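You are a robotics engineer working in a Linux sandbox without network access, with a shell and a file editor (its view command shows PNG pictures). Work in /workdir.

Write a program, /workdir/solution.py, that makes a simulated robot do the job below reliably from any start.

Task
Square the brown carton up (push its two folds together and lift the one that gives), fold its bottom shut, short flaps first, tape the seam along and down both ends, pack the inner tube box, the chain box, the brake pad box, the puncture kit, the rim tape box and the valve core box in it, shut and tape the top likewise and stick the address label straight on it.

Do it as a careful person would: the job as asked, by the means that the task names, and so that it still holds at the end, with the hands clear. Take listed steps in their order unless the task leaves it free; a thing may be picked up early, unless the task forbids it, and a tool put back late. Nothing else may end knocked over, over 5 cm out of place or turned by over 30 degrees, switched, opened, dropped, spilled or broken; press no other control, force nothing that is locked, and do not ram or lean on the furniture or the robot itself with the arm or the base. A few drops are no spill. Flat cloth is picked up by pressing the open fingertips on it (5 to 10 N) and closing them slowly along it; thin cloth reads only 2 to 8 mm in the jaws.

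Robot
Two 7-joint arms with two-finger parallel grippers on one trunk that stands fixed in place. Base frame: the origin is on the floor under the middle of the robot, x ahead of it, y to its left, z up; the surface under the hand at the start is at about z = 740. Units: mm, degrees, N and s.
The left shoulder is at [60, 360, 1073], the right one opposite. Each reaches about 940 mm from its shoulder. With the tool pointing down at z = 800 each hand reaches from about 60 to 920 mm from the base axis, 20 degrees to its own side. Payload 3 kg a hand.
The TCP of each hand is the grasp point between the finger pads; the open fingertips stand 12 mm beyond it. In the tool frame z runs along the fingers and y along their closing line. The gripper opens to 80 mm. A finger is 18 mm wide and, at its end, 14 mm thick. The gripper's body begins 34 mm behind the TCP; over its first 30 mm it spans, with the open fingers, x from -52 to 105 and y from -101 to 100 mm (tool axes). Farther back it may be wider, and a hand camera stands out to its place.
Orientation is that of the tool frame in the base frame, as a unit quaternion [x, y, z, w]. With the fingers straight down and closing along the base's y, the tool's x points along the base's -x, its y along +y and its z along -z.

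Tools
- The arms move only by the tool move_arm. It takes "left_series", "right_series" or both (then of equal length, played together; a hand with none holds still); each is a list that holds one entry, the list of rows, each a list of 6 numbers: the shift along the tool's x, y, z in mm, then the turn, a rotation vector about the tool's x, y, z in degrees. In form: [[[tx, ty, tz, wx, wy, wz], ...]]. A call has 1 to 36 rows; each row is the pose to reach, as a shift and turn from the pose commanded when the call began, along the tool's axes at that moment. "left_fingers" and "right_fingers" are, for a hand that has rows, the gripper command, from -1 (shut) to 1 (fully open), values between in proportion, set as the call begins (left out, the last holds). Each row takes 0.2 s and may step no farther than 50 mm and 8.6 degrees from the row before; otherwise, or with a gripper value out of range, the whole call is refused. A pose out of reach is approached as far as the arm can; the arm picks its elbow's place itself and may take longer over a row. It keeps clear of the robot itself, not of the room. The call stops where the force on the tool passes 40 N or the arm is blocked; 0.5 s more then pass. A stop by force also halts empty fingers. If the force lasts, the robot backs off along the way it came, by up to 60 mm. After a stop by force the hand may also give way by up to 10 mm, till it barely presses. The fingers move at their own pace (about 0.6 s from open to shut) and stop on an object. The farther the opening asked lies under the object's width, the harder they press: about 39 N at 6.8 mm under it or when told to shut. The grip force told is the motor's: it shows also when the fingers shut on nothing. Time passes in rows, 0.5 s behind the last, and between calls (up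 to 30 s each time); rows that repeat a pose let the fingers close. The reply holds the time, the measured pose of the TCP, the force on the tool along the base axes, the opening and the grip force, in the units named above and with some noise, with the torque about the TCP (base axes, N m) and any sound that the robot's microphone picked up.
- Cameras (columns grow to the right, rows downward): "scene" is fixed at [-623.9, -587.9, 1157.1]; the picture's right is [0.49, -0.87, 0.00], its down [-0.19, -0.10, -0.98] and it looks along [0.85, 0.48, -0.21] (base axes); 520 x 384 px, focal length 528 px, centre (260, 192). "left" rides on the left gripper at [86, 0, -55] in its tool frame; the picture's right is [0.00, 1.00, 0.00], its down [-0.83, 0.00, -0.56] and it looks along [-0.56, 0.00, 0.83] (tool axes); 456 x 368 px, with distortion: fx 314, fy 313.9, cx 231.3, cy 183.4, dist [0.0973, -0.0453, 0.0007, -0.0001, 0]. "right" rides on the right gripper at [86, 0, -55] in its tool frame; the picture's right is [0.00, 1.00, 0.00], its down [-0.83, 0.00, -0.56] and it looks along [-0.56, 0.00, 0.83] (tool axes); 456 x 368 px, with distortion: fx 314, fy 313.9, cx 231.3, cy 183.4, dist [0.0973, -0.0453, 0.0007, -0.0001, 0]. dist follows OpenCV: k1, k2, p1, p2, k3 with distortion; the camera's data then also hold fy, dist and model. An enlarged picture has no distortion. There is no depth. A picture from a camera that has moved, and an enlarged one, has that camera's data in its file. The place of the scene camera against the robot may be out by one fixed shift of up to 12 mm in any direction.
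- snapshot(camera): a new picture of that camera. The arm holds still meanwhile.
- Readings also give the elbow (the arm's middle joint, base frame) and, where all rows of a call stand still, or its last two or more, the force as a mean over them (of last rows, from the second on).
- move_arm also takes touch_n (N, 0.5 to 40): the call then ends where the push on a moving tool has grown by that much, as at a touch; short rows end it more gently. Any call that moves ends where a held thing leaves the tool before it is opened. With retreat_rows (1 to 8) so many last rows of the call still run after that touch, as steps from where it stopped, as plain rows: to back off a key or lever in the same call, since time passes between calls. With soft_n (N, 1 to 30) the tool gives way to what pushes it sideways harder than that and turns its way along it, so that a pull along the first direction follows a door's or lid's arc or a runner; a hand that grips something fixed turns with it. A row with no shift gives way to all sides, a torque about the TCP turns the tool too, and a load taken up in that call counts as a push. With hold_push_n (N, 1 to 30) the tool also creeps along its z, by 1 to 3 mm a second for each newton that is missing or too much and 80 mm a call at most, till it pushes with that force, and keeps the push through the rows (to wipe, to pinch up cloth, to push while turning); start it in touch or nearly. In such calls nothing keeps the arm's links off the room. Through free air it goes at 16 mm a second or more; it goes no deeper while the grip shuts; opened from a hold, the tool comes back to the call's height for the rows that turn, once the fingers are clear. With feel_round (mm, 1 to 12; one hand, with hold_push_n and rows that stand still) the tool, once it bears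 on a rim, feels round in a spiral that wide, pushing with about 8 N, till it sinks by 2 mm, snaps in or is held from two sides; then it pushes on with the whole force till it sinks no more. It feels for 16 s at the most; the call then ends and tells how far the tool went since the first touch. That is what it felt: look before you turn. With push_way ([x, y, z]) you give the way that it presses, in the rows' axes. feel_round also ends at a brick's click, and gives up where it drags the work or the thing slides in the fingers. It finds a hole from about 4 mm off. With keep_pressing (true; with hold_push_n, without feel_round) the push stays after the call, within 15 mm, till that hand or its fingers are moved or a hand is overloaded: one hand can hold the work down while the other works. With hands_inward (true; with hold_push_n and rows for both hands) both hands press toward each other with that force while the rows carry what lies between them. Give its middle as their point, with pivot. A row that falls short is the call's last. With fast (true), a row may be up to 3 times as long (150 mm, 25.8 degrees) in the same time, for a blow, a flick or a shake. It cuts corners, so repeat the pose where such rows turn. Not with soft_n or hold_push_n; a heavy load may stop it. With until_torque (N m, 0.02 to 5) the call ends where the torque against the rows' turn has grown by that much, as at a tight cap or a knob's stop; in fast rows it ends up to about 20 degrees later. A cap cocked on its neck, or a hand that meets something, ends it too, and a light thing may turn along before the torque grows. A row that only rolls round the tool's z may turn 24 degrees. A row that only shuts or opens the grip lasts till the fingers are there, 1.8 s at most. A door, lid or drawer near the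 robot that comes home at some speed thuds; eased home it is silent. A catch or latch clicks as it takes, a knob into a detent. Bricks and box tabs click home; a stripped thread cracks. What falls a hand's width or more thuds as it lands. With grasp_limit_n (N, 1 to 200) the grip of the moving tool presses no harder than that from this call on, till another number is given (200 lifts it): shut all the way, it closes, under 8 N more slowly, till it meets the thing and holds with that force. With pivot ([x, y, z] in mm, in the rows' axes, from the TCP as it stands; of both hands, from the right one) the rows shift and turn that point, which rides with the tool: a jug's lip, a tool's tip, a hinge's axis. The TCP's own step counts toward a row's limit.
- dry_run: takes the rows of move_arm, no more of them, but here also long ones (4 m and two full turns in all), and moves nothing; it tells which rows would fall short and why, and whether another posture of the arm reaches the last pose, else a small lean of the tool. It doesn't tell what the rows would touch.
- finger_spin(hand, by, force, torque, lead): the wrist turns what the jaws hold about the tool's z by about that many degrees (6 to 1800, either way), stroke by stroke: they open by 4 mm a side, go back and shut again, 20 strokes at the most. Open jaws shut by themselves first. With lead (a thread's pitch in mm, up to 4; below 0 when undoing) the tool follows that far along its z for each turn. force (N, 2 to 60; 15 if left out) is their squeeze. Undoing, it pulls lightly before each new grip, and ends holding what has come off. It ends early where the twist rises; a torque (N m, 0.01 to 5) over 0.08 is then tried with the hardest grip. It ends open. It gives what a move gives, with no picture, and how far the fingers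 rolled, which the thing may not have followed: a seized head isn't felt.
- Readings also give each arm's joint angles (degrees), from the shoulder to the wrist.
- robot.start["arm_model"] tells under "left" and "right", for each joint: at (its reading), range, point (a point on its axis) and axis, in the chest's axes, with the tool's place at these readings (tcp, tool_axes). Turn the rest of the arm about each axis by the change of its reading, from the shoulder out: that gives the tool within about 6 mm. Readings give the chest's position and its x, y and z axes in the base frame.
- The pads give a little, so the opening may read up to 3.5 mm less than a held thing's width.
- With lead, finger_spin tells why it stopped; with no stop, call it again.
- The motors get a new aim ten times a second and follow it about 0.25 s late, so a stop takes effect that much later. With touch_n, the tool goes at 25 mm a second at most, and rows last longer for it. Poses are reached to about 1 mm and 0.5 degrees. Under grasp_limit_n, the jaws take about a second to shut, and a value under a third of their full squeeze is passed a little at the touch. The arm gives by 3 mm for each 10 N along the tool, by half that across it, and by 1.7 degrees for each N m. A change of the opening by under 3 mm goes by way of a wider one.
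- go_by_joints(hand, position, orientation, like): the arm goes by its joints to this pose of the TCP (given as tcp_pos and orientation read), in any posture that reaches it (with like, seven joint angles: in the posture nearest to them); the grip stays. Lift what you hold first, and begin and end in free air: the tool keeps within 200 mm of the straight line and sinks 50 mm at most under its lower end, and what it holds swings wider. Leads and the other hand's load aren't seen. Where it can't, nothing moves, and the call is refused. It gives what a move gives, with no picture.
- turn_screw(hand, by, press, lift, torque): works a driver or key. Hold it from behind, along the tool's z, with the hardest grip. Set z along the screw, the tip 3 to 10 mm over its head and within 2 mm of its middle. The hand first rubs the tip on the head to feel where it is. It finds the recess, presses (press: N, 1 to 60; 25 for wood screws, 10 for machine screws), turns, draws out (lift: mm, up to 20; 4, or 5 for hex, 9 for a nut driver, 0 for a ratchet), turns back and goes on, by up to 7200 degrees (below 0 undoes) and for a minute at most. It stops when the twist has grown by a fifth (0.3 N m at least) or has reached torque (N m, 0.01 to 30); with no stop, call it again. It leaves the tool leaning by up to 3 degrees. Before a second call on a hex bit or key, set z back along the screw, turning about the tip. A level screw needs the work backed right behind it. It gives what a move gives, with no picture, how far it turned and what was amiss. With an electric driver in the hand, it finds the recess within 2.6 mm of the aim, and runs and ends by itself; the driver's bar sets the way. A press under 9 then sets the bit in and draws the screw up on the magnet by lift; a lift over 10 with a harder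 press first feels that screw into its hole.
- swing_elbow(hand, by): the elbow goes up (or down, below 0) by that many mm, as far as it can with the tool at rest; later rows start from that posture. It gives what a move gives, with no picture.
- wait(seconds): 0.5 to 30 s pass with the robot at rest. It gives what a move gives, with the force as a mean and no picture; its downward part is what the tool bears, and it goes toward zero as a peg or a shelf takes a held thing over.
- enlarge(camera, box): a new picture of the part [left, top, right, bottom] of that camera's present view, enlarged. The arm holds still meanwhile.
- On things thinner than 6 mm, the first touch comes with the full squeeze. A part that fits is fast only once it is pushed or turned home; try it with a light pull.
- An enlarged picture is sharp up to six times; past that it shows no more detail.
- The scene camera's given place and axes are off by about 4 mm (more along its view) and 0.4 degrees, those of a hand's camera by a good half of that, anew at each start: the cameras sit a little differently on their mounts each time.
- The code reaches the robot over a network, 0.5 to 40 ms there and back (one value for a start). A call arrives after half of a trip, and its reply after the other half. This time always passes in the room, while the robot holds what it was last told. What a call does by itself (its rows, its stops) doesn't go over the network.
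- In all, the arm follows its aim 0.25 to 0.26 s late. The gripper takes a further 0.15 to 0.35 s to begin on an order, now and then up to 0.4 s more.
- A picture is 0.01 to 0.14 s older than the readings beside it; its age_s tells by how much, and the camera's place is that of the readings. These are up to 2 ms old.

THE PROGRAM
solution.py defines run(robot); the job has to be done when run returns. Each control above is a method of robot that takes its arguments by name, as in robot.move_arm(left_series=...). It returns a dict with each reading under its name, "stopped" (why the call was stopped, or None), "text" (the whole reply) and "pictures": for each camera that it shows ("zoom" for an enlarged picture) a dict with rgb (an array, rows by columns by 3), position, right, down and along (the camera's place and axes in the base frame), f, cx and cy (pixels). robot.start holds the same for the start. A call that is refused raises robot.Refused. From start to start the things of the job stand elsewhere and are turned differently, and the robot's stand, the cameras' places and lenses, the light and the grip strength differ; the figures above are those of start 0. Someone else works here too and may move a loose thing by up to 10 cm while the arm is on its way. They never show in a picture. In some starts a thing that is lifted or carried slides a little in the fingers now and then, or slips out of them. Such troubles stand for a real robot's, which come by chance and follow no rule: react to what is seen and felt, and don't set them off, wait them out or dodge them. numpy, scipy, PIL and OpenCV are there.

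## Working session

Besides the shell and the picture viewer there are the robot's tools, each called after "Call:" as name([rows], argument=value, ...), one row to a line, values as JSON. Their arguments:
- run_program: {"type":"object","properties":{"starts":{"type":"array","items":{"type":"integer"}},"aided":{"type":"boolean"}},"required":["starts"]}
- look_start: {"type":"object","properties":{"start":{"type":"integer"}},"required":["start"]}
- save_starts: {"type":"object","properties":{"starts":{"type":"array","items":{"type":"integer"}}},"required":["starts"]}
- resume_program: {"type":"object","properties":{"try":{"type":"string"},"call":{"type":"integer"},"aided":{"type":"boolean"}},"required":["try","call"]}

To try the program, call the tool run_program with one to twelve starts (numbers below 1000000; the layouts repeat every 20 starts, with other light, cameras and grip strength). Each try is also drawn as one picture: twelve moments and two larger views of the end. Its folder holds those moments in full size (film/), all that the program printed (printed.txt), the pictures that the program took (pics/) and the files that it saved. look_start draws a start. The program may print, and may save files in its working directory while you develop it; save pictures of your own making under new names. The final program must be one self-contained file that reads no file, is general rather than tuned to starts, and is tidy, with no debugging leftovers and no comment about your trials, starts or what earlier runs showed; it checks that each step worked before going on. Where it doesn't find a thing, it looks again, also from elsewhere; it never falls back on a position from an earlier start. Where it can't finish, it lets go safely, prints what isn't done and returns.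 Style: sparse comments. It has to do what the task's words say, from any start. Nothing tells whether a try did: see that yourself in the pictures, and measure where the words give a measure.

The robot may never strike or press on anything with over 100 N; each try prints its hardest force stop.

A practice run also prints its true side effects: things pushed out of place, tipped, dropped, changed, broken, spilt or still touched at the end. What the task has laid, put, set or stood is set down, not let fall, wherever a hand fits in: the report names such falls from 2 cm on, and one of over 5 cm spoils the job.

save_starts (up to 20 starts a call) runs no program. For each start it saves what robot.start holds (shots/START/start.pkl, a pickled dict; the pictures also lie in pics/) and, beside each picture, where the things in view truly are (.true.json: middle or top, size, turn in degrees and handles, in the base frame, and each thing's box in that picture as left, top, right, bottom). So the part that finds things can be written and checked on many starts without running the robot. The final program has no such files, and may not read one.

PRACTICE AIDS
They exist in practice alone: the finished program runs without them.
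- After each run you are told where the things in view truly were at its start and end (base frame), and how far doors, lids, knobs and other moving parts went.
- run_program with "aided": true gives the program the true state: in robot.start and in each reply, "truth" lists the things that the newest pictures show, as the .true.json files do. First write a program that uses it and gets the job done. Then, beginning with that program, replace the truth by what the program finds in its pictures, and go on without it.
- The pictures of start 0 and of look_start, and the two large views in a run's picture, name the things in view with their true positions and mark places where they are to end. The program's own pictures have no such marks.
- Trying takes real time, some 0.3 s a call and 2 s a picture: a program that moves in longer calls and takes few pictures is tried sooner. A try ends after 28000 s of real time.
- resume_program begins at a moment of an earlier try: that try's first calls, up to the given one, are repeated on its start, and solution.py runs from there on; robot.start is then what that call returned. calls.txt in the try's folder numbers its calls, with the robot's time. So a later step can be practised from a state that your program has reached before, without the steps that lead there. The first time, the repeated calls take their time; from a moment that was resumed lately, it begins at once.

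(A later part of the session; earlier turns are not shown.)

```bash
cd /workdir; sed -n 311,620p src/f_job.py
```

```text
        work = joined(carried(both(on_tube, (-15, rolls)), standing)[::order], both(on_short, (self.rim, 0), (self.rim, 170)),
                      both(on_end, (-20, self.rim - 27, 15)))
        goal = self.plan(tube, range(72, 97, 8), work)
        grip = TUBE_GRIP * Z, np.eye(3)
        ends = mul(tube, grip), mul(mul(goal, standing), grip)
        way = [mul(at_height(between(*ends, k), TABLE + 215), inv(grip)) for k in np.linspace(0, 1, 13)]
        held = self.clamp(tube, lambda side, press: on_tube(side, press, rolls), [*way[::4], mul(goal, standing)], hands, 72, 8)
        self.bot.above = TABLE + 280
        self.bot.move(**dict(zip(hands, carried(held, *way))), step=25)
        self.carton = goal
        self.set_down(mul(goal, standing), held, both(on_tube, (-20, rolls)), hands)
        self.see_carton()

    def fold_shorts(self):
        """Bends both short flaps in so far that they stay down."""
        rim, end = self.rim, 170 if self.rim == RIM_BOTTOM_UP else 135
        begin = round(min(self.flaps[:2])) if min(self.flaps[:2]) < -15 else 0
        self.start_at(on_short, (rim, begin, 0, 20), (rim, end), 80)
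        self.sweep(on_short, [(rim, a) for a in (*range(begin, 0, 8), *range(5, end, 10), end)], step=10, hold=2)
        self.sweep(on_short, [(rim, a) for a in range(end, 69, -15)], step=20)
        self.flaps[:2] = 90 if rim == RIM_BOTTOM_UP else 70
        self.see_carton()
        if min(self.flaps[:2]) < 50:
            raise Failed('the short flaps do not stay down')

    def to_station(self):
        self.carry(self.station())
        self.see_carton()

    def fold_longs(self):
        """Folds both long flaps over the short ones; they spring back about half way."""
        bot, rim, carton = self.bot, self.rim, self.carton
        begin = [round(a) if a < -15 else 0 for a in self.flaps[2:]]

        def arc(side, a):
            return [mul(carton, on_long(side, rim, b)) for b in (*range(a, 0, 8), *range(0, 91, 10))]
        if rim == RIM_BOTTOM_UP or min(self.flaps[2:]) > 15:
            self.start_at(on_long, (rim, min(begin), 0, 20), (rim, 90), 60)
            bot.move(arc(1, min(begin)), arc(-1, min(begin)), step=10, hold=2)
        else:
            # The goods keep the short flaps from being bent far in, so one hand holds them down at first.
            bot.travel(mul(carton, on_shorts(40)), mul(carton, on_long(-1, rim, begin[1], 0, 30)), gaps={'left': 80, 'right': 60})
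            bot.move(left=mul(carton, on_shorts(-4)), step=12, hold=1)
            bot.move(right=arc(-1, begin[1]) + [mul(carton, on_long(-1, rim, 90, -3.5))], step=10, hold=2)
            beside = mul(carton, on_long(1, rim, begin[0], 0, 30))
            bot.move(left=[mul(carton, on_shorts(90)), up(beside, 100), beside], gaps=60)
            bot.move(left=arc(1, begin[0]), step=10, hold=2)
        # A crease that was bent outward before needs longer to set.
        self.sweep(on_long, [(rim, 90, -3.5)], hold=2 if rim == RIM_BOTTOM_UP else 30)
        self.sweep(on_long, [(rim, 70), (rim, 50), (rim, 30), (rim, 30, 20)], step=15)
        self.flaps[2:] = 42
        self.see_carton()
        if min(self.flaps[2:]) < 28:
            raise Failed('the long flaps do not stay in')

    def take_gun(self):
        self.gun = self.close_in('tape gun', 'right', self.gun, find_gun, gun_grasp, 110, 50)
        if self.gun_home is None:
            self.gun_home = self.gun
        grasp = gun_grasp(self.gun)
        self.pick('tape gun', 'right', grasp, 22.5, 50)
        self.gun = self.gun_home
        self.held['right'] = gun_grasp(self.gun_home), 55
        self.bot.move(right=up(grasp, 60), step=15)
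        self.bot.move(right=up(grasp, 300))

    def put_gun_back(self):
        if self.gun_home is None:
            return
        self.bot.travel(left=camera_pose(up(self.carton, 100)[0], Y, 36, 430))
        if 'right' not in self.held and self.gun is not self.gun_home:
            self.take_gun()
        if 'right' in self.held:
            self.bot.move(right=up(gun_grasp(self.gun), 300), step=30)
            self.put('right', *self.held['right'])
        self.gun_home = None

    def hold_flaps(self):
        """Presses both long flaps flat with the left hand, closing the fingers so that they don't slide."""
        bot, begin = self.bot, np.clip(min(self.flaps[2:]) - 2, 34, 50)
        r = (35 + 3.5 * cos(begin)) / sin(begin)
        bot.travel(left=mul(self.carton, on_seam(self.rim, 80)), gaps=80)
        for a in (begin, 54, 65, 77, 90):
            dz = r * cos(a) + 3.5 * sin(a) - 3.5 - 1.5 * (a > begin)
            bot.move(left=mul(self.carton, on_seam(self.rim, dz)), gaps=2 * (75 - r * sin(a) + 3.5 * cos(a)))
        bot.move(left=mul(self.carton, on_seam(self.rim, -6)), step=3, hold=2)

    def lay_tape(self):
        """Rolls the tape up the far end, along the seam and down the near end, and cuts it there."""
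        bot, rim, carton = self.bot, self.rim, self.carton
        roller = Roller(bot, carton, rim)
        bot.move(right=[mul(carton, shift(taping(rim, 140, 63, 0), -100 * Y)), mul(carton, taping(rim, 150, 30, 0))], step=25)
        roller.go(142, -43, 0, step=25)
        roller.go(134, -43, 0)
        # The tape's end sticks from about 4 N on, and little more than 5 N would turn the handle in the fingers.
        roller.follow((0, 0), 0, 5, lambda x, z: roller.push[0] > 4.3)
        roller.follow((0, 0), 9, 4.5, lambda x, z: z > -18)
        roller.follow((0, 90), 4, 4.5, lambda x, z: x < 102)
        roller.follow((90, 90), 9, 8, lambda x, z: x < 80)
        aside = vec(-40, 110, rim + 83), lean(heading(45), 20)
        bot.move(left=[up(bot.aim['left'], 60), mul(carton, aside), mul(carton, beside_seam(rim, 40))])
        bot.move(left=mul(carton, beside_seam(rim, -7)), gaps=50, step=8, hold=1)
        for x, tilt in ((40, 0), (0, 10), (-35, 25), (-65, 42), (-90, 56)):
            roller.advance(roller.at[0] - x, 8, tilt, step=8)
        roller.advance(5, 6)
        top = roller.at[1]
        roller.follow((90, 180), 5, 5, lambda x, z: z < top - 28)
        roller.follow((180, 180), 8, 4.5, lambda x, z: z < top - 68)
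        for tilt in range(48, 19, -4):
            roller.advance(0, 5, tilt, turn=2)
            if bot.heard('snap') or np.linalg.norm(roller.push) > 13:
                break
        roller.go(*roller.at - (25, 0), roller.tilt, step=5)
        roller.go(-165, 83, 20, step=15)
        bot.move(left=up(bot.aim['left'], 80))

    def tape(self):
        """Tapes the seam; a strip that turns out incomplete gets another one over it."""
        if min(self.flaps[2:]) < 33:
            self.fold_longs()
        if min(self.flaps[2:]) < SHUT or not self.is_taped():
            self.take_gun()
            self.hold_flaps()
            self.lay_tape()
            self.flaps[:] = 90
            self.put_gun_back()
            if not self.is_taped():
                raise Failed('the tape does not run along the seam and down both ends')
        self.put_gun_back()
        self.see_carton()
        if min(self.flaps[2:]) < SHUT:
            raise Failed('the tape does not hold the flaps shut')

    def is_taped(self):
        views = self.look_around(self.carton, self.rim, place_of(self.carton)[2] - 78, 400)
        return tape_contrast(views, self.carton, self.rim) > 0.1

    def turn_over(self):
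        """Turns the carton upright, and sets it down where the goods can be reached beside its open flaps."""
        rim, stay = RIM_UPRIGHT, (0 * Z, np.eye(3))
        if self.rim == rim:
            return

        def turning(k, press=-15):
            carton, tilt = flipping(stay, stay, k)
            return carried(both(on_end, (press, END_GRIP, tilt)), up(carton, {0: END_GRIP - 190, 1: -11 - END_GRIP}.get(k, 0)))
        self.carry(self.plan(self.carton, range(78, 103, 12), joined(both(on_end, (-20, self.rim - 27, 15)), turning(0), turning(0.5))))
        self.see_carton()
        work = joined(turning(1), both(in_flap, ('long', 115), ('short', 120)), both(on_short, (rim, SPLAYED, 0, 20), (rim, 135)),
                      [[box_release(name, size) for name, (size, _) in GOODS.items()][::2], []])
        goods = [box_solid(p) for p in self.goods.values()]
        spread = np.vstack([wire(block((-180, 180), (-73, 73), (10,)), 25), wire(block((-108, 108), (-148, 148), (10,)), 25)])
        goal = self.plan(self.carton, range(66, 103, 12), work, lambda place: crowding(apply(place, spread), goods, 60) / 3)
        held = self.clamp(self.carton, lambda side, press: on_end(side, press, END_GRIP, 54), [])
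        press = 113.5 - apply(held[0][0], (-9, 0, 12))[0]
        way = [carried(both(on_end, (press, END_GRIP, tilt)), carton)
               for carton, tilt in (flipping(self.carton, goal, k) for k in np.linspace(0, 1, 25))]
        self.bot.move(*joined(*way), turn=6)
        self.carton, self.rim, self.flaps, self.bot.above = goal, rim, vec(0, 0, 0, 0), TABLE + 205
        self.set_down(mul(goal, (178 * Z, rot(X, 180))), *(both(on_end, (p, END_GRIP, 116)) for p in (press, -25)))
        self.see_carton()

    def splay(self):
        """Bends the top flaps outward, out of the way of the hand."""
        for kind, end in (('long', 115), ('short', 120)):
            self.start_at(in_flap, (kind, 0, 12), (kind, end), 26)
            self.sweep(in_flap, [(kind, a) for a in (*range(0, end, 10), end)], step=12, hold=2)
            self.sweep(in_flap, [(kind, a) for a in range(end, 40, -15)], step=25)
        self.flaps[:] = SPLAYED
        self.see_carton()
        if max(self.flaps) > -45:
            raise Failed('the top flaps do not stay open')

    def plan_grasp(self, name, p):
        size, solids, arm = p[3:], self.solids(name, carton=True), self.bot.arm['left']
        turns = (0, 90, 180, 270) if size[0] == size[1] else (90, 270)
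        options = [(abs(roll) / 4, mul((vec(*p[:2], TABLE + size[2] / 2), rot(Z, p[2] + turn) @ rot(Y, roll)), box_grasp(name, size)))
                   for turn in turns for roll in (0, -8, 8, -15, 15)]
        strain = arm.strain([up(pose, dz) for _, pose in options for dz in (0, 70)]).reshape(-1, 2).max(1)
        twist = arm.split(mul(self.carton, box_release(name, size)))[2]
        return choose([(cost + more + abs(arm.split(pose)[2] - twist) / 200, pose) for (cost, pose), more in zip(options, strain)],
                      lambda pose: [crowding(np.vstack([hand_points(up(pose, dz), size[1] + 14) for dz in (0, 30, 60, 90)]), solids, 8)])[1]

    def pack(self, name):
        bot, fallen = self.bot, name in self.fallen
        if np.linalg.norm(bot.aim['right'][0] - PARKED['right'][0]) > 20:
            bot.travel(right=PARKED['right'])
        try:
            p = self.close_in(name, 'left', self.goods[name], lambda views, near: find_box(views, name, lambda q: self.is_free(q, name), near, fallen),
                              functools.partial(self.plan_grasp, name), 150 if fallen else 45, min(80, self.goods[name][4] + 16))
        except Failed:
            # What slipped over the open carton and is nowhere on the bench has fallen into it.
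            if not fallen or bot.reply['stopped'] or np.linalg.norm(self.goods[name][:2] - self.carton[0][:2]) > 190:
                raise
        else:
            self.goods[name] = p
            self.pick(name, 'left', self.plan_grasp(name, p), p[4] - 1, p[4] + 16)
            self.put('left', mul(self.carton, box_release(name, p[3:])), p[4] + 8, 45)
        del self.goods[name]

    def take_label(self):
        bot = self.bot

        def over_label(distance):
            bot.travel(right=camera_pose(vec(*self.label[:2], LABEL_Z), -X, 25, distance), gaps=80)
            return [bot.look('right')]
        self.label = self.seek('address label', lambda views: find_label(views, self.label), lambda: over_label(260), lambda: over_label(400))
        end = mul(spot(*self.label, LABEL_Z), (-57 * X, np.eye(3)))

        def peel(*cases):
            return [mul(end, on_label((x, 0, z))) for x, z in cases]
        bot.go('right', shift(peel((0, 93))[0], -20 * Y), LABEL_GRIP_SEED)
        bot.move(right=peel((-8, 23), (-4, 3), (14, 3)), gaps=44, step=15)
        for x, z, gap in ((14, 3, 24), (16, 9, 14), (19, 17, 8), (27, 28, 7), (29, 31, 0)):
            bot.move(right=peel((x, z)), gaps=gap, hold=2)
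        bot.move(right=peel((28, 43), (40, 73), (60, 113), (60, 220)), step=10)

    def stick_label(self):
        """Lays the label along the seam, its far end first, and presses it down all along."""
        bot, carton, top = self.bot, self.carton, RIM_UPRIGHT + 3.5

        def lay(*cases):
            return [mul(carton, on_label((x, -33, top + z), curl)) for x, z, curl in cases]

        def press(x, dz):
            return mul(carton, rest(lean(Y, 50), -19, 19, vec(x, -22, top + dz), Z))
        self.take_label()
        bot.travel(left=mul(carton, (vec(37, 150, 210), lean(Y, 50))), gaps=10)
        bot.move(right=lay((13, 170, 52), (13, 100, 52)), step=25)
        bot.move(right=lay((13, 87, 52), (-11, 68, 54), (-24, 44, 58), (-28, 31, 58)), step=5, hold=1)
        bot.move(left=[mul(carton, (vec(37, 80, 170), lean(Y, 50))), press(37, 15)])
        bot.move(left=press(37, -4), step=5, hold=1)
        bot.move(gaps={'right': 26}, hold=2)
        bot.move(right=shift(bot.aim['right'], carton[1] @ (-20, -60, 2)), step=4)
        bot.move(left=press(37, 60), right=up(bot.aim['right'], 150))

    def rub_label(self):
        views = self.look_around(self.carton, self.rim)
        p = find_label(views, place_of(self.carton), TABLE + RIM_UPRIGHT + 3.5)
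        if p is None:
            raise Failed('the label is not to be seen on the carton')
        label = spot(*p[:2], place_of(self.carton)[2], TABLE + RIM_UPRIGHT + 3.5)
        dabs = [mul(label, rest(lean(Y, 0), -19, 19, vec(x, 0, dz), Z)) for x in (36, 0, -36) for dz in (12, -4, -4, 12)]
        self.bot.travel(up(dabs[0], 30), PARKED['right'], gaps=10)
        for k in range(0, 12, 4):
            self.bot.move(left=dabs[k:k + 2], step=8, hold=1)
            self.bot.move(left=dabs[k + 3], step=8)
        self.see_carton()
        if abs(wrap(p[2] - place_of(self.carton)[2], 90)) > 8:
            raise Failed('the label is crooked')

    def recover(self, trouble):
        """Notes where a dropped thing has to be looked for, frees the hands and looks at the carton again."""
        if isinstance(trouble, Dropped):
            hand = 'left' if 'left hand' in str(trouble) else 'right'
            below = self.bot.pose(hand)
            if self.held.pop(hand, None) and hand == 'right':
                self.gun = vec(*mul(below, inv(GUN_GRIP))[0][:2], self.gun[2])
            elif hand == 'left':
                name = next(name for name in GOODS if name in self.goods)
                self.goods[name][:2] = below[0][:2]
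                self.fallen.add(name)
        self.let_go()
        if self.carton is not None:
            self.see_carton()
        elif self.tube is not None:
            with contextlib.suppress(Failed):
                self.see_tube()

    def attempt(self, name, step, tries=5):
        trouble = None
        for _ in range(tries):
            try:
                if trouble:
                    self.recover(trouble)
                return step()
            except Failed as new:
                trouble = new
                print(f'{name}: {trouble}')
        with contextlib.suppress(Failed):
            self.recover(trouble)
        raise trouble

    def steps(self):
        return [('find the things', self.survey), ('square the carton', self.square), ('stand it bottom up', self.stand_up),
                ('fold the short bottom flaps', self.fold_shorts), ('move it within reach of the tape gun', self.to_station),
                ('fold the long bottom flaps', self.fold_longs), ('tape the bottom', self.tape),
                ('turn it upright', self.turn_over), ('open the top flaps', self.splay),
                *((f'pack the {name}', functools.partial(self.pack, name)) for name in GOODS),
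                ('look at the carton', self.see_carton),
                ('fold the short top flaps', self.fold_shorts), ('move it within reach of the tape gun', self.to_station),
                ('fold the long top flaps', self.fold_longs), ('tape the top', self.tape),
                ('stick the label on', self.stick_label), ('press the label down', self.rub_label)]
```

```bash
cd /workdir; cat src/c_vision.py src/d_things.py
```

```text
# ---------------------------------------------------------------- vision

CAMERA_AT = vec(86, 0, -55)
CAMERA_ALONG = unit(vec(-0.5614, 0, 0.8275))
MAT_TINT = vec(-0.12, -0.11)
CARD_TINT = vec(0.31, -0.18)


def camera_pose(target, side, tilt, distance):
    """The hand pose that looks at `target` from the direction `side`, `tilt` off the vertical."""
    along = -Z * cos(tilt) - side * sin(tilt)
    down = Z * -sin(tilt) + side * cos(tilt)
    world = np.column_stack([np.cross(-down, along), -down, along])
    R = world @ np.column_stack([Y, np.cross(CAMERA_ALONG, Y), CAMERA_ALONG]).T
    return target - along * distance - R @ CAMERA_AT, R


def ramp(v, low, high):
    return np.clip((v - low) / (high - low), 0, 1).astype(np.float32)


def fill(shape, outlines):
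    mask = np.zeros(shape, np.uint8)
    for points in outlines:
        points = np.round(np.clip(points, -2e4, 2e4) * 16).astype(np.int32)
        cv2.fillConvexPoly(mask, cv2.convexHull(points), 1, shift=4)
    return mask


def sample(image, uv, border=0.0):
    uv = np.clip(uv, -9999, 9999).astype(np.float32)
    return cv2.remap(image, uv[..., 0], uv[..., 1], cv2.INTER_LINEAR,
                     borderMode=cv2.BORDER_CONSTANT, borderValue=border)


class View:
    """A picture without distortion, with its colours taken relative to the bench mat."""

    def __init__(self, picture, tool, gap, hidden=()):
        self.K = np.array([[picture['f'], 0, picture['cx']],
                           [0, picture.get('fy', picture['f']), picture['cy']], [0, 0, 1]])
        self.eye = vec(*picture['position'])
        self.axes = np.column_stack([picture['right'], picture['down'], picture['along']])
        dist = vec(*picture.get('dist', [0] * 5))
        self.rgb = cv2.undistort(np.ascontiguousarray(picture['rgb']), self.K, dist)
        self.shape = self.rgb.shape[:2]
        fingers = [apply(tool, block((-14, 13), (s * (gap / 2 - 2), s * (gap / 2 + 24)), (-34, 14)))
                   for s in (1, -1)]
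        inside = cv2.undistort(np.full(self.shape, 255, np.uint8), self.K, dist) > 250
        self.valid = (inside & (self.mask(fingers + list(hidden)) == 0)).astype(np.float32)

        log = np.log(cv2.GaussianBlur(self.rgb.astype(np.float32), (0, 0), 0.7) + 6)
        tint = log[..., [0, 2]] - log[..., 1:2]
        light = log.mean(2)
        grey = self.mask([apply(tool, block((-4, 8), (s * (gap / 2 + 4), s * (gap / 2 + 12)), (-25, 6)))
                          for s in (1, -1)])
        mat = np.median(tint[grey > 0], 0) + MAT_TINT
        for radius in (0.09, 0.07, 0.05, 0.05):
            is_mat = (np.linalg.norm(tint - mat, axis=2) < radius) & (self.valid > 0)
            if is_mat.sum() > 2000:
                mat = np.median(tint[is_mat], 0)
        tint[np.median(self.rgb, 2) > 247] = mat - MAT_TINT
        self.red, self.blue = np.moveaxis((tint - mat).astype(np.float32), 2, 0)
        light -= np.median(light[is_mat] if is_mat.any() else light)
        weight = is_mat.astype(np.float32)
        self.light = light - cv2.blur(light * weight, (91, 91)) / (cv2.blur(weight, (91, 91)) + 0.02)

    def project(self, points):
        q = (points - self.eye) @ self.axes
        return q[..., :2] / np.maximum(q[..., 2:], 5) * self.K.diagonal()[:2] + self.K[:2, 2]

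    def mask(self, parts):
        return fill(self.shape, [self.project(p) for p in parts
                                 if ((p - self.eye) @ self.axes[:, 2]).min() > 5])

    def onto(self, points, z):
        """Where the rays through these points meet the level z."""
        d = points - self.eye
        return self.eye + d * (z - self.eye[2]) / np.minimum(d[..., 2:], -1)

    def values(self, image, points):
        """The image's values at those of the points that are in sight."""
        uv = self.project(np.asarray(points, float))[None]
        return sample(image, uv)[sample(self.valid, uv) > 0.99]

    def hues(self):
        r, b = self.red, self.blue
        return {'blue': ramp(b - r, 0.1, 0.25) * ramp(b, 0.1, 0.2),
                'red': ramp(r + b, 0.3, 0.45) * ramp(r - b, 0.15, 0.3),
                'green': ramp(-r, 0.05, 0.12) * ramp(-b, 0.03, 0.08),
                'yellow': ramp(-b - r, 0.1, 0.25) * ramp(r, 0.05, 0.12)}

    def card(self):
        along = (self.red * CARD_TINT[0] + self.blue * CARD_TINT[1]) / (CARD_TINT @ CARD_TINT)
        across = np.abs(self.red * CARD_TINT[1] - self.blue * CARD_TINT[0]) / np.linalg.norm(CARD_TINT)
        return ramp(along, 0.25, 0.8) * ramp(across / np.maximum(along, 1), 0.22, 0.14)

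    def thing(self):
        return np.maximum(ramp(np.hypot(self.red, self.blue), 0.05, 0.13), ramp(self.light, 0.25, 0.4))

    def grey(self):
        return ramp(np.hypot(self.red + MAT_TINT[0], self.blue + MAT_TINT[1]), 0.13, 0.07)

    def white(self):
        return self.grey * ramp(self.light, 0.15, 0.4)


def search(view, score, model, guess, yaws, radius, ring=14, count=1):
    """The best places (contrast, x, y, yaw) for the outline of model((x, y, yaw)) near a guess."""
    parts = model((*guess, yaws[0]))
    z = np.mean([p[:, 2].mean() for p in parts])
    extent = min(np.linalg.norm(view.onto(np.vstack(parts), z)[:, :2] - guess, axis=1).max(), 500)
    step = np.clip(extent / 25, 3.5, 8)
    half = int((extent + 2 * ring) / step)
    n = half + int(radius / step)
    a, b = np.meshgrid(*[np.arange(-n, n + 1) * step] * 2)
    uv = view.project(np.dstack([a + guess[0], b + guess[1], np.full_like(a, z)]))
    plan = sample((score - 0.5) * view.valid, uv)
    kernel = cv2.getStructuringElement(cv2.MORPH_ELLIPSE, (2 * round(ring / step) + 1,) * 2)
    maps = []
    for yaw in yaws:
        outlines = [(view.onto(p, z)[:, :2] - guess) / step + half for p in model((*guess, yaw))]
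        inner = fill((2 * half + 1,) * 2, outlines).astype(np.float32)
        outer = cv2.dilate(inner, kernel) - inner
        maps.append(cv2.matchTemplate(plan, inner / inner.sum() - outer / outer.sum(), cv2.TM_CCORR))
    best, which = np.max(maps, 0), np.argmax(maps, 0)
    found = []
    for _ in range(count):
        i, j = np.unravel_index(best.argmax(), best.shape)
        found.append((best[i, j], guess[0] + (j - n + half) * step, guess[1] + (i - n + half) * step,
                      yaws[which[i, j]]))
        best[max(i - 11, 0):i + 12, max(j - 11, 0):j + 12] = -1
    return found


def outline_points(view, parts):
    """Points on the outline of convex parts, as (corner, next corner, share, pixel, outward normal)."""
    uv = view.project(np.vstack(parts))
    first, second, share, start = [], [], [], 0
    for part in parts:
        hull = start + cv2.convexHull(uv[start:start + len(part)].astype(np.float32), returnPoints=False).ravel()
        for a, b in zip(hull, np.roll(hull, -1)):
            n = int(min(np.linalg.norm(uv[b] - uv[a]) / 4 + 0.3, 150))
            first += [a] * n
            second += [b] * n
            share += [(k + 0.5) / n for k in range(n)]
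        start += len(part)
    first, second, share = np.array(first, int), np.array(second, int), np.array(share)[:, None]
    edge = uv[second] - uv[first]
    normal = edge[:, ::-1] * (1, -1) / np.linalg.norm(edge, axis=1, keepdims=True)
    pixel = uv[first] + share * edge
    covered = view.mask(parts).astype(np.float32)
    keep = np.ones(len(pixel), bool)
    for d in (-3, 2, 5) if len(pixel) else ():
        probe = (pixel + d * normal)[None]
        keep &= (sample(view.valid, probe)[0] > 0.99) & ((d < 0) | (sample(covered, probe)[0] < 0.5))
    return first[keep], second[keep], share[keep], pixel[keep], normal[keep]


def fit(sights, guess, spread, reaches=(14, 10, 7, 5, 4, 3, 3)):
    """Moves the outline of model(p) onto the score's edges, for each (view, score, model) in sights.

    Returns p and the share of the visible outline that lies on an edge. Blur may swell the outline evenly."""
    p = np.array(guess, float)
    prior = 1 / np.square([*spread, 0.7])
    nudges = np.diag(np.minimum(spread, 5) / 5)
    for reach in reaches:
        offsets = np.arange(-reach - 2.75, reach + 3, 0.5)
        where = offsets[6:-5] - 0.25
        shapes, J, gaps, strength = {}, [], [], []
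        for view, score, model in sights:
            if model not in shapes:
                shapes[model] = model(p), np.array([np.vstack(model(p + e)) for e in nudges])
            parts, nudged = shapes[model]
            first, second, share, pixel, normal = outline_points(view, parts)
            if not len(pixel):
                continue
            line = pixel[:, None] + offsets[:, None] * normal[:, None]
            total = np.pad(np.cumsum(sample(score, line), 1), ((0, 0), (1, 0)))
            drop = (2 * total[:, 6:-6] - total[:, :-12] - total[:, 12:]) / 6
            drop *= sample(view.valid, line)[:, 11:] > 0.99
            k = np.argmax(drop * (1 - 0.35 * (where / reach) ** 2), 1)
            gaps.append(where[k])
            strength.append(drop[np.arange(len(k)), k])
            moved = (view.project(nudged) - view.project(np.vstack(parts))) / nudges.diagonal()[:, None, None]
            J.append(((moved[:, first] * (1 - share) + moved[:, second] * share) * normal).sum(2).T)
        if not J:
            return p, 0.0
        gaps, strength = np.concatenate(gaps), np.concatenate(strength)
        J = np.column_stack([np.vstack(J), np.ones(len(gaps))])
        move, pull = np.zeros(len(prior)), prior * np.append(guess - p, 0.7)
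        for scale in (reach, reach / 2, reach / 3):
            w = 0.2 * ramp(strength, 0.2, 0.5) / (1 + ((gaps - J @ move) / scale) ** 2) ** 2
            move = np.linalg.solve(J.T @ (J * w[:, None]) + np.diag(prior), J.T @ (w * gaps) + pull)
        p += move[:-1]
    return p, np.sum((np.abs(gaps - J @ move) < 2.5) & (strength > 0.3)) / max(len(gaps), 25)


def find(views, scorer, model, yaws, near=None, radius=330, ring=14, count=1):
    """Candidates (merit, (x, y, yaw)) for a rigid thing, near a place or anywhere in the views."""
    sights = [(view, scorer(view), model) for view in views]
    rough = []
    for view, score, _ in sights:
        guess = view.onto(view.eye + view.axes[:, 2], TABLE)[:2] if near is None else vec(*near[:2])
        rough += [(*hit, view, score) for hit in search(view, score, model, guess, yaws, radius, ring, count)]
    found = []
    for _, x, y, _, view, score in sorted(rough, key=lambda hit: -hit[0])[:2 * count + 1]:
        contrast, *p = search(view, score, model, vec(x, y), yaws, 30, ring)[0]
        p, share = fit(sights, p, (15, 15, 10), (8, 6, 4, 3, 3))
        found.append((share * min(1, contrast / 0.55), p))
    return sorted(found, key=lambda hit: -hit[0])


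# ---------------------------------------------------------------- the things of the job

GOODS = {  # size (long, wide, high) and hue, in the order of packing
    'puncture kit': ((75, 40, 22), 'green'),
    'rim tape box': ((50, 50, 24), 'yellow'),
    'valve core box': ((50, 34, 24), None),
    'brake pad box': ((78, 36, 30), 'red'),
    'inner tube box': ((115, 50, 42), 'blue'),
    'chain box': ((95, 55, 28), None),
}
LABEL_Z = TABLE + 75
GUN_Z = TABLE + 30
RIM_BOTTOM_UP, RIM_UPRIGHT = 177, 101
HINGE = {'long': (Y, 75, 0, 76, 3.5), 'short': (X, 110, -4, 72, 1)}  # outward, offset, drop, length, face


def rigid(*parts, z=TABLE):
    return lambda p: [apply(spot(*p[:3], z), part) for part in parts]


# The flat carton's origin is the middle of its lower long wall; x runs toward the top flaps.
flat_model = rigid(np.vstack([block((-127, 127), (-259,), (4, 12)), block((-127, 127), (-42,), (12,))]),
                   block((-127, 127), (-108, 108), (0, 3.5)),
                   np.vstack([block((-122, 122), (108,), (3, 7)), block((-122, 122), (-40,), (12,))]))
# The gun's origin is its roller; only the red handle and hub are modelled.
GUN_RED = block((-294, -163), (19.5, 41), (-13, 13)), disc(-105, 57, 37, (24,))
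gun_model = rigid(*GUN_RED, z=GUN_Z)
LABEL = block((-57, 57), (-38, 38), (0,))
leaflet_model = rigid(np.vstack([block((0,), (-210, 210), (0,)), block((80,), (-210, 210), (110,))]))


def box_model(size):
    return rigid(block((-size[0] / 2, size[0] / 2), (-size[1] / 2, size[1] / 2), (0, size[2])))


def box_score(hue):
    def score(view):
        other = [v for name, v in view.hues.items() if name != hue] + [view.card * (hue not in ('yellow', 'red'))]
        return view.thing * (1 - cv2.medianBlur(np.max(other, 0), 5))
    return score


def red_score(view):
    return view.hues['red']


def flap_frame(kind, side, rim, a):
    """Hinge point, outward, along the flap and out of its outer face, for a flap folded inward by a."""
    axis, offset, drop = HINGE[kind][:3]
    out = side * axis
    return out * offset + (rim + drop) * Z, out, Z * cos(a) - out * sin(a), out * cos(a) + Z * sin(a)


FLAPS = (('short', 1), ('short', -1), ('long', 1), ('long', -1))


def carton_model(rim):
    """The standing carton for p = (x, y, yaw, shear, the four angles of its upper FLAPS); x runs along the seam."""
    def model(p):
        parts = [block((-113.5, 113.5), (-78.5, 78.5), (1, rim - 1))]
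        for (kind, side), a in zip(FLAPS, p[4:]):
            hinge, out, along, face = flap_frame(kind, side, rim, a)
            half = 108 if kind == 'long' else 73
            parts.append(hinge + block((-half, half), (0, HINGE[kind][3]), (0, 3.5)) @ [skew(Z) @ out, along, face])
        shear = np.array([[1, 0, 0], [sin(p[3]), 1, 0], [0, 0, 1]])
        return [apply(spot(*p[:3]), part @ shear) for part in parts]
    return model


def tube_model(p):
    """The squared carton lying on its long wall, for p = (x, y, yaw, shear)."""
    ends = [(s * 113.5 + z * sin(p[3]), z * cos(p[3])) for s in (1, -1) for z in (0, 157)]
    return [apply(spot(*p[:3]), [(x, y, z) for x in (-125, 125) for y, z in ends])]


def find_box(views, name, free, near=None, tumbled=False):
    """A box on the bench as (x, y, yaw, long, wide, high), among the places that `free` accepts, or None."""
    (a, b, c), hue = GOODS[name]
    best = 0.6, None
    for bias, size in ((1, (a, b, c)), (0.93, (a, c, b)), (0.87, (b, c, a)))[:3 if tumbled else 1]:
        model = box_model(size)
        for merit, p in find(views, box_score(hue), model, np.arange(0, 180, 12.), near, 330 if near is None else 240, 9, 3):
            if hue:
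                inside = [(v.hues[hue], v.mask(model(p)) * v.valid > 0) for v in views]
                merit *= 0.72 + 0.28 * ramp(max(h[m].sum() / max(m.sum(), 300) for h, m in inside), 0, 0.3)
            if merit * bias > best[0] and free(p):
                best = merit * bias, vec(*p, *size)
    return best[1]


def find_flat(views, near=None):
    """The place of the flat carton; the slit between its upper flaps tells the two ends apart."""
    merit, p = find(views, lambda v: v.card, flat_model, np.arange(0, 180, 6.), near)[0]
    turned = vec(*apply(spot(*p), (0, -150, 0))[:2], p[2] - 180)

    def slit(q):
        lines = [[v.values(v.light, apply(spot(*q), block((-110, -90, -70, 70, 90, 110), (y,), (12,))))
                  for y in range(-47, -32)] for v in views]
        return min([np.ptp([np.mean(s) for s in line]) * -1 for line in lines if min(map(len, line)) > 2] + [0])
    p, share = fit([(v, v.card, flat_model) for v in views], min(p, turned, key=slit), (9, 9, 5), (6, 4, 3))
    return p if min(merit, share) > 0.45 else None


def find_tube(views, near):
    """The place and shear of the squared carton lying on its side, or None."""
    _, p = find(views, lambda v: v.card, lambda q: tube_model((*q, 0)), near[2] + np.arange(-24, 25, 6.), near, 130)[0]
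    p, share = fit([(v, v.card, tube_model) for v in views], (*p, 0), (15, 15, 10, 15))
    return p if share > 0.5 else None


def find_carton(views, rim, near, flaps):
    """The standing carton's p for carton_model, or None; a flap that does not show keeps its given angle."""
    model = carton_model(rim)
    merit = 0
    for shear in (0, 24, -24):
        more, q = find(views, lambda v: v.card, lambda q: model((*q, shear, *flaps)), near[2] + np.arange(-24, 25, 6.), near, 130)[0]
        if more > merit + 0.1 or not shear:
            merit, p = more, vec(*q, shear, *flaps)
        if merit > 0.7:
            break
    sights = [(v, v.card, model) for v in views]
    gains = [(v, (v.card - 0.5) * v.valid) for v in views]
    for _ in range(2):
        for k, expected in enumerate(flaps, 4):
            trials = [np.r_[p[:k], a, p[k + 1:]] for a in (expected, *range(-90, 91, 9))]
            p = max(trials, key=lambda q: sum(gain[v.mask(model(q)) > 0].sum() for v, gain in gains)
                    - 3 * abs(q[k] - expected))
        p, share = fit(sights, p, (15, 15, 10, 4, 10, 10, 10, 10), (10, 7, 5, 4, 3, 3))
    return p if share > 0.5 else None


def find_gun(views, near=None):
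    merit, p = find(views, red_score, gun_model, np.arange(-180, 180, 6.), near, 400 if near is None else 260)[0]
    return p if merit > 0.5 else None


def find_label(views, near=None, z=LABEL_Z):
    radius = 330 if near is None else 100
    merit, p = find(views, lambda v: v.white, rigid(LABEL, z=z), np.arange(-90, 90, 8.), near, radius, count=2)[0]
    return vec(*p[:2], wrap(p[2], 180)) if merit > 0.6 else None


def find_leaflet(views, near):
    """The place of the foot of the slanting leaflet behind the work, or None."""
    hits = [search(v, (v.thing + v.grey) / 2, leaflet_model, near, np.arange(-25, 26, 5.), 200, 25)[0] for v in views]
    fits = [fit([(v, v.thing, leaflet_model) for v in views], (x, y, yaw + turn), (40, 60, 10), (24, 18, 12, 8, 5))
            for contrast, x, y, yaw in sorted(hits)[-3:] for turn in (-7, 0, 7) if contrast > 0.15]
    p, share = max(fits, key=lambda pair: pair[1], default=(None, 0))
    return p if share > 0.3 else None


def find_edge(views):
    """How far ahead the bench begins."""
    xs, begins = np.arange(100., 600, 2), []
    for view in views:
        mat = (1 - view.thing) * view.valid
        for y in view.eye[1] + np.arange(-150, 151, 30):
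            line = sample(mat, view.project(block(xs, (y,), (TABLE,)))[None])[0] > 0.7
            runs = np.flatnonzero(np.convolve(line, np.ones(8), 'valid') == 8)
            begins += list(xs[runs[:1]])
    return np.percentile(begins, 20)



def tape_contrast(views, carton, rim):
    """How much more orange than the card the middle is, at the worst place on the seam and the two ends."""
    def contrast(view, xs, zs):
        parts = [view.values(view.red - view.blue, apply(carton, block(xs, ys, zs)))
                 for ys in ((7, 10), (-7, -10), (-50, -42, 42, 50))]
        plus, minus, card = (np.median(part) if len(part) else np.inf for part in parts)
        return min(plus, minus) - card if max(plus, minus) < np.inf else 0
    tops = [max(contrast(view, (x - 4, x, x + 4), (rim + 3.5,)) for view in views) for x in range(-90, 91, 30)]
    ends = [contrast(view, (side * 113.5,), rim - vec(25, 28, 31)) for view, side in zip(views, (1, -1))]
    return min(tops + ends)
```

```bash
cd /workdir; cat dev/b.py; cat dev/s.sh dev/l.sh; ls dev runs | head -120; cat dev/wrap*.py 2>/dev/null | head -150
```

```text
"""b.py [final] [last=N] [v=N] [from=TRY:STEP] [x=file]"""
import sys,glob,base64,pickle
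o=dict((a.split('=')+[''])[:2] for a in sys.argv[1:])
src=''.join(open(f).read() for f in sorted(glob.glob('/workdir/src/[a-z]_*.py')))
if 'final' not in o:
    res=''
    if 'from' in o:
        t,i=o['from'].split(':'); d=glob.glob('/workdir/runs/%s*'%t); assert len(d)==1,d
        raw=open('%s/ck%02d.pkl'%(d[0],int(i)),'rb').read(); res=base64.b64encode(raw).decode(); print('try',d[0].split('/')[-1],'call',pickle.loads(raw)['n'])
    src+='\nRESUME=%r\nLAST=%s\nVERBOSE=%s\n'%(res,o.get('last',99),o.get('v',1))+open('/workdir/dev/wrap.py').read()
    if 'x' in o: src+=open(o['x']).read()
open('/workdir/solution.py','w').write(src); compile(src,'s','exec')
#!/bin/bash
# s.sh RUNPREFIX : troubles of each start
for d in /workdir/runs/$1_start*; do echo "-- $(basename $d): $(grep '^==' $d/log.txt | tail -1)"; grep -E "PRINT|FAILED|DONE|DRY|SOUND|None|hover|go_b" $d/log.txt | grep -v snap | sed 's/  */ /g' | cut -c1-${2:-230} | head -${3:-24}; done
#!/bin/bash
# l.sh RUN FROM TO : log between steps, short
sed -n "/^== $2 /,/^== ${3:-99} /p" /workdir/runs/$1/log.txt | grep -v "^  choose" | sed 's/  */ /g; s/\[ /[/g; s/np.float64//g' | cut -c1-${4:-190}
dev:
b.py
base.py
e1.py
kin.py
l.sh
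mk.sh
mock.py
mock_more.py
s.sh
sq.py
t.py
vis.py
wrap.py
x1.py

runs:
002_start1
003_start2
004_start2
005_start2
006_start2
007_start2
008_start2
009_start2
010_start2
011_start2
012_start2
013_start2
014_start2
015_start2
016_start2
017_start2
018_start2
019_start2
020_start2
021_start2
022_start2
023_start2
024_start2
025_start2
026_start2
027_start2
028_start2
029_start2
030_start2
031_start2
032_start2
033_start2
034_start2
035_start2
036_start2
037_start2
038_start2
039_start2
040_start2
041_start2
042_start2
043_start2
044_start2
045_start2
046_start2
047_start2
048_start2
049_start2
050_start0
051_start1
051_start10
051_start2
051_start3
051_start4
051_start5
051_start6
051_start7
051_start8
051_start9
052_start11
052_start12
052_start13
052_start14
052_start15
052_start16
052_start17
052_start18
052_start19
052_start5
053_start1
053_start2
053_start5
053_start8
054_start1
054_start2
054_start5
054_start8
055_start1
055_start2
055_start5
055_start8
056_start2
057_start2
058_start1
058_start2
058_start5
058_start8
059_start0
059_start3
059_start4
059_start6

# ================= dev wrapper
import sys, pickle, base64, time, builtins, traceback
np.set_printoptions(precision=1, suppress=True, linewidth=200)
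_log = open('log.txt', 'w')
def print(*a): builtins.print(*a); log('PRINT', *a)
def log(*a): builtins.print(*a, file=_log, flush=True)
class Proxy:
    def __init__(s, r, n=0, start=None):
        s.r, s.n, s.Refused, s.truth, s.t = r, n, r.Refused, {}, 0
        s.start = {**(start or {}), **r.start}
    def __getattr__(s, name):
        def call(**k):
            rep = getattr(s.r, name)(**k); s.n += 1; s.t = rep.get('time_s', s.t)
            if name in ('snapshot', 'enlarge'):
                for t in rep.get('truth') or []: s.truth[t['name']] = t; t['n'] = s.n
            elif name != 'dry_run' and (VERBOSE or rep.get('stopped')):
                log('    %d %s %.0fs' % (s.n, name[:4], s.t), *['%s %s F%s g%.0f%s %s' % (h[0], np.round(rep[h + '_tcp_pos']).astype(int), vec(*rep[h + '_ft_force']), rep[h + '_finger_gap'], ' T%s' % np.round(100 * vec(*rep[h + '_torque']) @ Rotation.from_quat(rep[h + '_orientation']).as_matrix()).astype(int) if h == 'right' and 18 < rep[h + '_finger_gap'] < 25 else '', np.round(rep[h + '_joint angles']).astype(int).tolist() if VERBOSE > 1 or rep.get('stopped') or name != 'move_arm' or len(k.get(h + '_series', [[]])[0]) > 9 else '') for h in HANDS if VERBOSE > 1 or rep.get('stopped') or h + '_series' in k or k.get('hand') == h], str(rep.get('stopped') or '')[:150])
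            if name == 'dry_run' and 'every row' not in rep['text']: log('    %d DRY' % s.n, rep['text'][:260])
            snd = [l for l in rep.get('text', '').split('\n') if 'sound' in l.lower() or 'heard' in l.lower()]
            if snd and set(snd[0][7:].split(', ')) != {'rip'}: log('    %d SOUND' % s.n, snd)
            return rep
        return call
def true_carton(px):
    T = px.truth; o = []
    if 'brown carton' in T:
        t = T['brown carton']; o.append('C%s y%s t%s' % (t['centre'], t['yaw'], t['tilt']))
    for n, t in sorted(T.items()):
        if 'now' in t and t['n'] >= px.n - 1: o.append('%s=%g' % (''.join(w[0] for w in n.split()[2:]), t['now']))
    return ' '.join(o)
def shot(px, tag, views, parts):
    ims = []
    for v in views:
        im = v.rgb.copy()
        if parts is not None:
            for p in outline_points(v, parts)[3]: cv2.circle(im, (int(round(p[0])), int(round(p[1]))), 1, (255, 0, 255), -1)
        ims.append(im)
    cv2.imwrite('v%03d_%s.png' % (px.n, tag), np.hstack(ims)[:, :, ::-1])
    pickle.dump([(v.picture, v.tool, v.gap_, v.hidden) for v in views], open('v%03d_%s.pkl' % (px.n, tag), 'wb'))
_vi = View.__init__
def _vi2(s, picture, tool, gap, hidden=()):
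    _vi(s, picture, tool, gap, hidden); s.picture, s.tool, s.gap_, s.hidden = picture, tool, gap, hidden
View.__init__ = _vi2
def terr(px, name, xy, yaw, per=180):
    t = px.truth.get(name)
    return '' if not t else 'err %s %.1f' % (np.array(xy) - t['centre'][:2], wrap(yaw - t['yaw'], per))
def hook(px):
    g = globals()
    def wrapf(name, model, extra):
        f = g[name]
        def w(views, *a, **k):
            t0 = time.process_time(); p = f(views, *a, **k)
            log('  %d %s' % (px.n, name), a[0] if a and isinstance(a[0], str) else '', None if p is None else vec(*p), '' if p is None and name != 'find_carton' else extra(p, *a), '%.1fs' % (time.process_time() - t0))
            if len(views) < 4 or p is None or name == 'find_flat': shot(px, name[5:], views, None if p is None else model(p, *a))
            return p
        g[name] = w
    def flat_err(p, *a):
        t = px.truth.get('brown carton'); return terr(px, 'brown carton', p[:2], p[2] - 90, 360)
    def carton_err(p, *a):
        t = px.truth.get('brown carton')
        if not t or p is None: return true_carton(px)
        d = (vec(*t['centre'][:2], 0) - vec(*p[:2], 0)) @ rot(Z, p[2])
        return 'err [%.1f %.1f] %.1f | ' % (d[0] - 0 * sin(p[3]), abs(d[1]) - 76.75, wrap(p[2] - t['yaw'], 180)) + true_carton(px)
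    wrapf('find_flat', lambda p, *a: flat_model(p), flat_err)
    wrapf('find_tube', lambda p, *a: tube_model(p), lambda p, *a: flat_err(p) + ' ' + true_carton(px))
    wrapf('find_carton', lambda p, rim, *a: carton_model(rim)(p), carton_err)
    wrapf('find_gun', lambda p, *a: gun_model(p), lambda p, *a: terr(px, 'red tape gun', apply(spot(*p), (-140, 48, 0))[:2], p[2]))
    wrapf('find_label', lambda p, near=None, z=LABEL_Z: rigid(LABEL, z=z)(p), lambda p, *a: terr(px, 'address label', p[:2], p[2] - 90))
    wrapf('find_box', lambda p, n, *a: box_model(p[3:])(p), lambda p, n, *a: terr(px, n, p[:2], p[2], 90 if 'rim' in n else 180))
    plan = Job.plan
    def plan2(s, *a, **k):
        t0 = time.process_time(); r = plan(s, *a, **k); log('  plan', place_of(r), 'cost %.1f' % LASTC[0], '%.1fs' % (time.process_time() - t0)); return r
    Job.plan = plan2
    ft = g['fit']
    def fit2(sights, guess, spread, *a):
        r = ft(sights, guess, spread, *a)
        if sys._getframe(1).f_code.co_name == 'square': log('  hover', r[0] - guess, 'share %.2f' % r[1]); shot(px, 'hover', [s[0] for s in sights], flat_model(r[0]))
        return r
    g['fit'] = fit2
    tc = g['tape_contrast']
    def tc2(vs, c, rim):
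        r = tc(vs, c, rim); log('  %d tape_contrast %.2f' % (px.n, r)); shot(px, 'ends', vs, None); pickle.dump((c, rim), open('v%03d_endspose.pkl' % px.n, 'wb')); return r
    g['tape_contrast'] = tc2
    rg = Roller.go
    def rg2(s, *a, **k):
        rg(s, *a, **k); log('  R %d' % px.n, '%.0f,%.0f t%d n%.0f F%.1f,%.1f g%.0f' % (*s.at, s.tilt, s.normal, *s.push, s.bot.gap('right')), 'SNAP' * s.bot.heard('snap'))
    Roller.go = rg2
    ch = g['choose']
    def ch2(*a):
        r = ch(*a); LASTC[0] = r[0]
        if not isinstance(r[1], tuple) or np.ndim(r[1][0]) == 0: log('  choose', r)
        return r
    g['choose'] = ch2
LASTC = [0]
def run(robot):
    ck = pickle.loads(base64.b64decode(RESUME)) if RESUME else None
    px = Proxy(robot, ck['n'] if ck else 0, ck and ck['start']); hook(px)
    job = Job(px); first = 0
    if ck:
        job.__dict__.update(ck['job']); job.bot.__dict__.update(ck['bot']); first = ck['i']
    try:
        if 'experiment' in globals(): return experiment(job, px)
        for i, (name, step) in enumerate(job.steps()):
            if i < first: continue
            if i > LAST: break
            pickle.dump({'n': px.n, 'i': i, 'start': {k: px.start[k] for k in ('arm_model', 'chest position')},
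                         'job': {k: v for k, v in job.__dict__.items() if k != 'bot'},
                         'bot': {k: getattr(job.bot, k) for k in ('aim', 'above')}}, open('ck%02d.pkl' % i, 'wb'))
            log('== %d %s (call %d, %.0fs)' % (i, name, px.n, px.t))
            if hasattr(job, 'attempt'): job.attempt(name, step)
            else: step()
        log('DONE', px.n, px.t)
    except Exception as e:
        log('FAILED', repr(e), [(f.name, f.lineno) for f in traceback.extract_tb(e.__traceback__)][1:])
        for h in HANDS: log('   ', h, job.bot.pose(h)[0], 'aim', job.bot.aim[h][0], np.round(job.bot.reply[h + '_joint angles']))
    for cam in ('scene', 'left', 'right'):
        cv2.imwrite('end_%s.png' % cam, px.snapshot(camera=cam)['pictures'][cam]['rgb'][:, :, ::-1])
    log('end', true_carton(px))
```

```bash
cd /workdir; python3 dev/b.py from=059_start6:6 last=6; cat dev/mock.py | head -150
```

```text
try 059_start6 call 72
"""Runs solution.py against a kinematic mock with stubbed finders, to catch code errors."""
import warnings; warnings.simplefilter('ignore')
import sys,os,pickle,json,numpy as np
from scipy.spatial.transform import Rotation as Rot
os.makedirs('/tmp/mock',exist_ok=True); os.chdir('/tmp/mock')
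G={}; exec(compile(open('/workdir/solution.py').read(),'solution.py','exec'),G)
lay=sys.argv[1] if len(sys.argv)>1 else '2'
T=json.load(open('/workdir/tmp/lays.json'))[lay]; vec=G['vec']
class Mock:
    class Refused(Exception): pass
    def __init__(s):
        s.start=pickle.load(open('/workdir/shots/2/start.pkl','rb')); s.st={k:v for k,v in s.start.items() if k not in('pictures','arm_model','truth')}; s.st['stopped']=None; s.st['text']=''; s.rows=0; s.calls=0; s.pics=0
    def rep(s):
        s.calls+=1; d=np.array(s.st['left_tcp_pos'])-s.st['right_tcp_pos']; d/=np.linalg.norm(d)
        s.st['left_ft_force']=list(16*d); s.st['right_ft_force']=list(-12*d)
        fr=sys._getframe()
        while fr:
            if fr.f_code.co_name=='lay_tape':
                x=fr.f_locals.get('x',0); s.st['right_ft_force']=list(fr.f_locals['carton'][1]@vec(6*(110<x<128)-4*(-131<x<-110),0,8*(-110<x<110)))
            fr=fr.f_back
        return dict(s.st)
    def move_arm(s,left_series=None,right_series=None,left_fingers=None,right_fingers=None,**k):
        json.dumps([left_series,right_series,left_fingers,right_fingers,k])
        if left_series and right_series: assert len(left_series[0])==len(right_series[0])
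        for h,ser,f in(('left',left_series,left_fingers),('right',right_series,right_fingers)):
            if not ser: assert f is None; continue
            r=np.array([[0]*6]+ser[0]); assert 2<=len(r)<=37
            assert np.linalg.norm(np.diff(r[:,:3],axis=0),axis=1).max()<=50
            Rs=Rot.from_rotvec(r[:,3:],degrees=True); assert np.degrees((Rs[:-1].inv()*Rs[1:]).magnitude()).max()<=8.6
            R=Rot.from_quat(s.st[h+'_orientation']); s.st[h+'_tcp_pos']=list(s.st[h+'_tcp_pos']+R.apply(r[-1,:3])); s.st[h+'_orientation']=list((R*Rs[-1]).as_quat())
            if f is not None:
                g=40*(f+1); fr=sys._getframe()
                while fr and g<1:
                    if fr.f_code.co_name=='pick': g=fr.f_locals['width']
                    if 'size' in fr.f_locals and fr.f_code.co_name in('pack','take_box'): g=fr.f_locals['size'][1]-1
                    fr=fr.f_back
                s.st[h+'_finger_gap']=g
        s.rows+=len(r)-1; return s.rep()
    def go_by_joints(s,hand,position,orientation,like=None): s.st[hand+'_tcp_pos']=position; s.st[hand+'_orientation']=orientation; return s.rep()
    def wait(s,seconds): return s.rep()
    def snapshot(s,camera): s.pics+=1; return {'pictures':{camera:s.start['pictures'][camera]},'text':'','stopped':None}
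t=T['brown carton inside']; g=T['red tape gun']; l=T['address label']
G.update(find_flat=lambda *a,**k:vec(*(vec(*t['top'])+45*G['heading'](t['yaw']+90))[:2],t['yaw']+90),
 find_gun=lambda *a,**k:vec(*G['apply'](G['spot'](*g['centre'][:2],g['yaw']),(140,-48,0))[:2],g['yaw']),
 find_label=lambda *a,**k:vec(*l['centre'][:2],l['yaw']+90),find_leaflet=lambda *a,**k:None,find_edge=lambda *a:300.,
 find_box=lambda v,n,free,*a,**k:(free(vec(*T[n]['centre'][:2],0)),vec(*T[n]['centre'][:2],T[n]['yaw']))[1],
 find_tube=lambda v,near:vec(*near,0),find_carton=lambda v,rim,near,flaps:vec(*near,0,*flaps))
if os.path.exists('/workdir/dev/mock_more.py'): exec(open('/workdir/dev/mock_more.py').read())
if 'shot' in G: G['shot']=lambda *a:0; G['VERBOSE']=0
m=Mock(); G['run'](m); print('calls',m.calls,'rows',m.rows,'pics',m.pics)
if os.path.exists('log.txt'): os.system('grep -A3 -E "FAILED|DONE" log.txt | cut -c1-400; mv log.txt last.txt')
```

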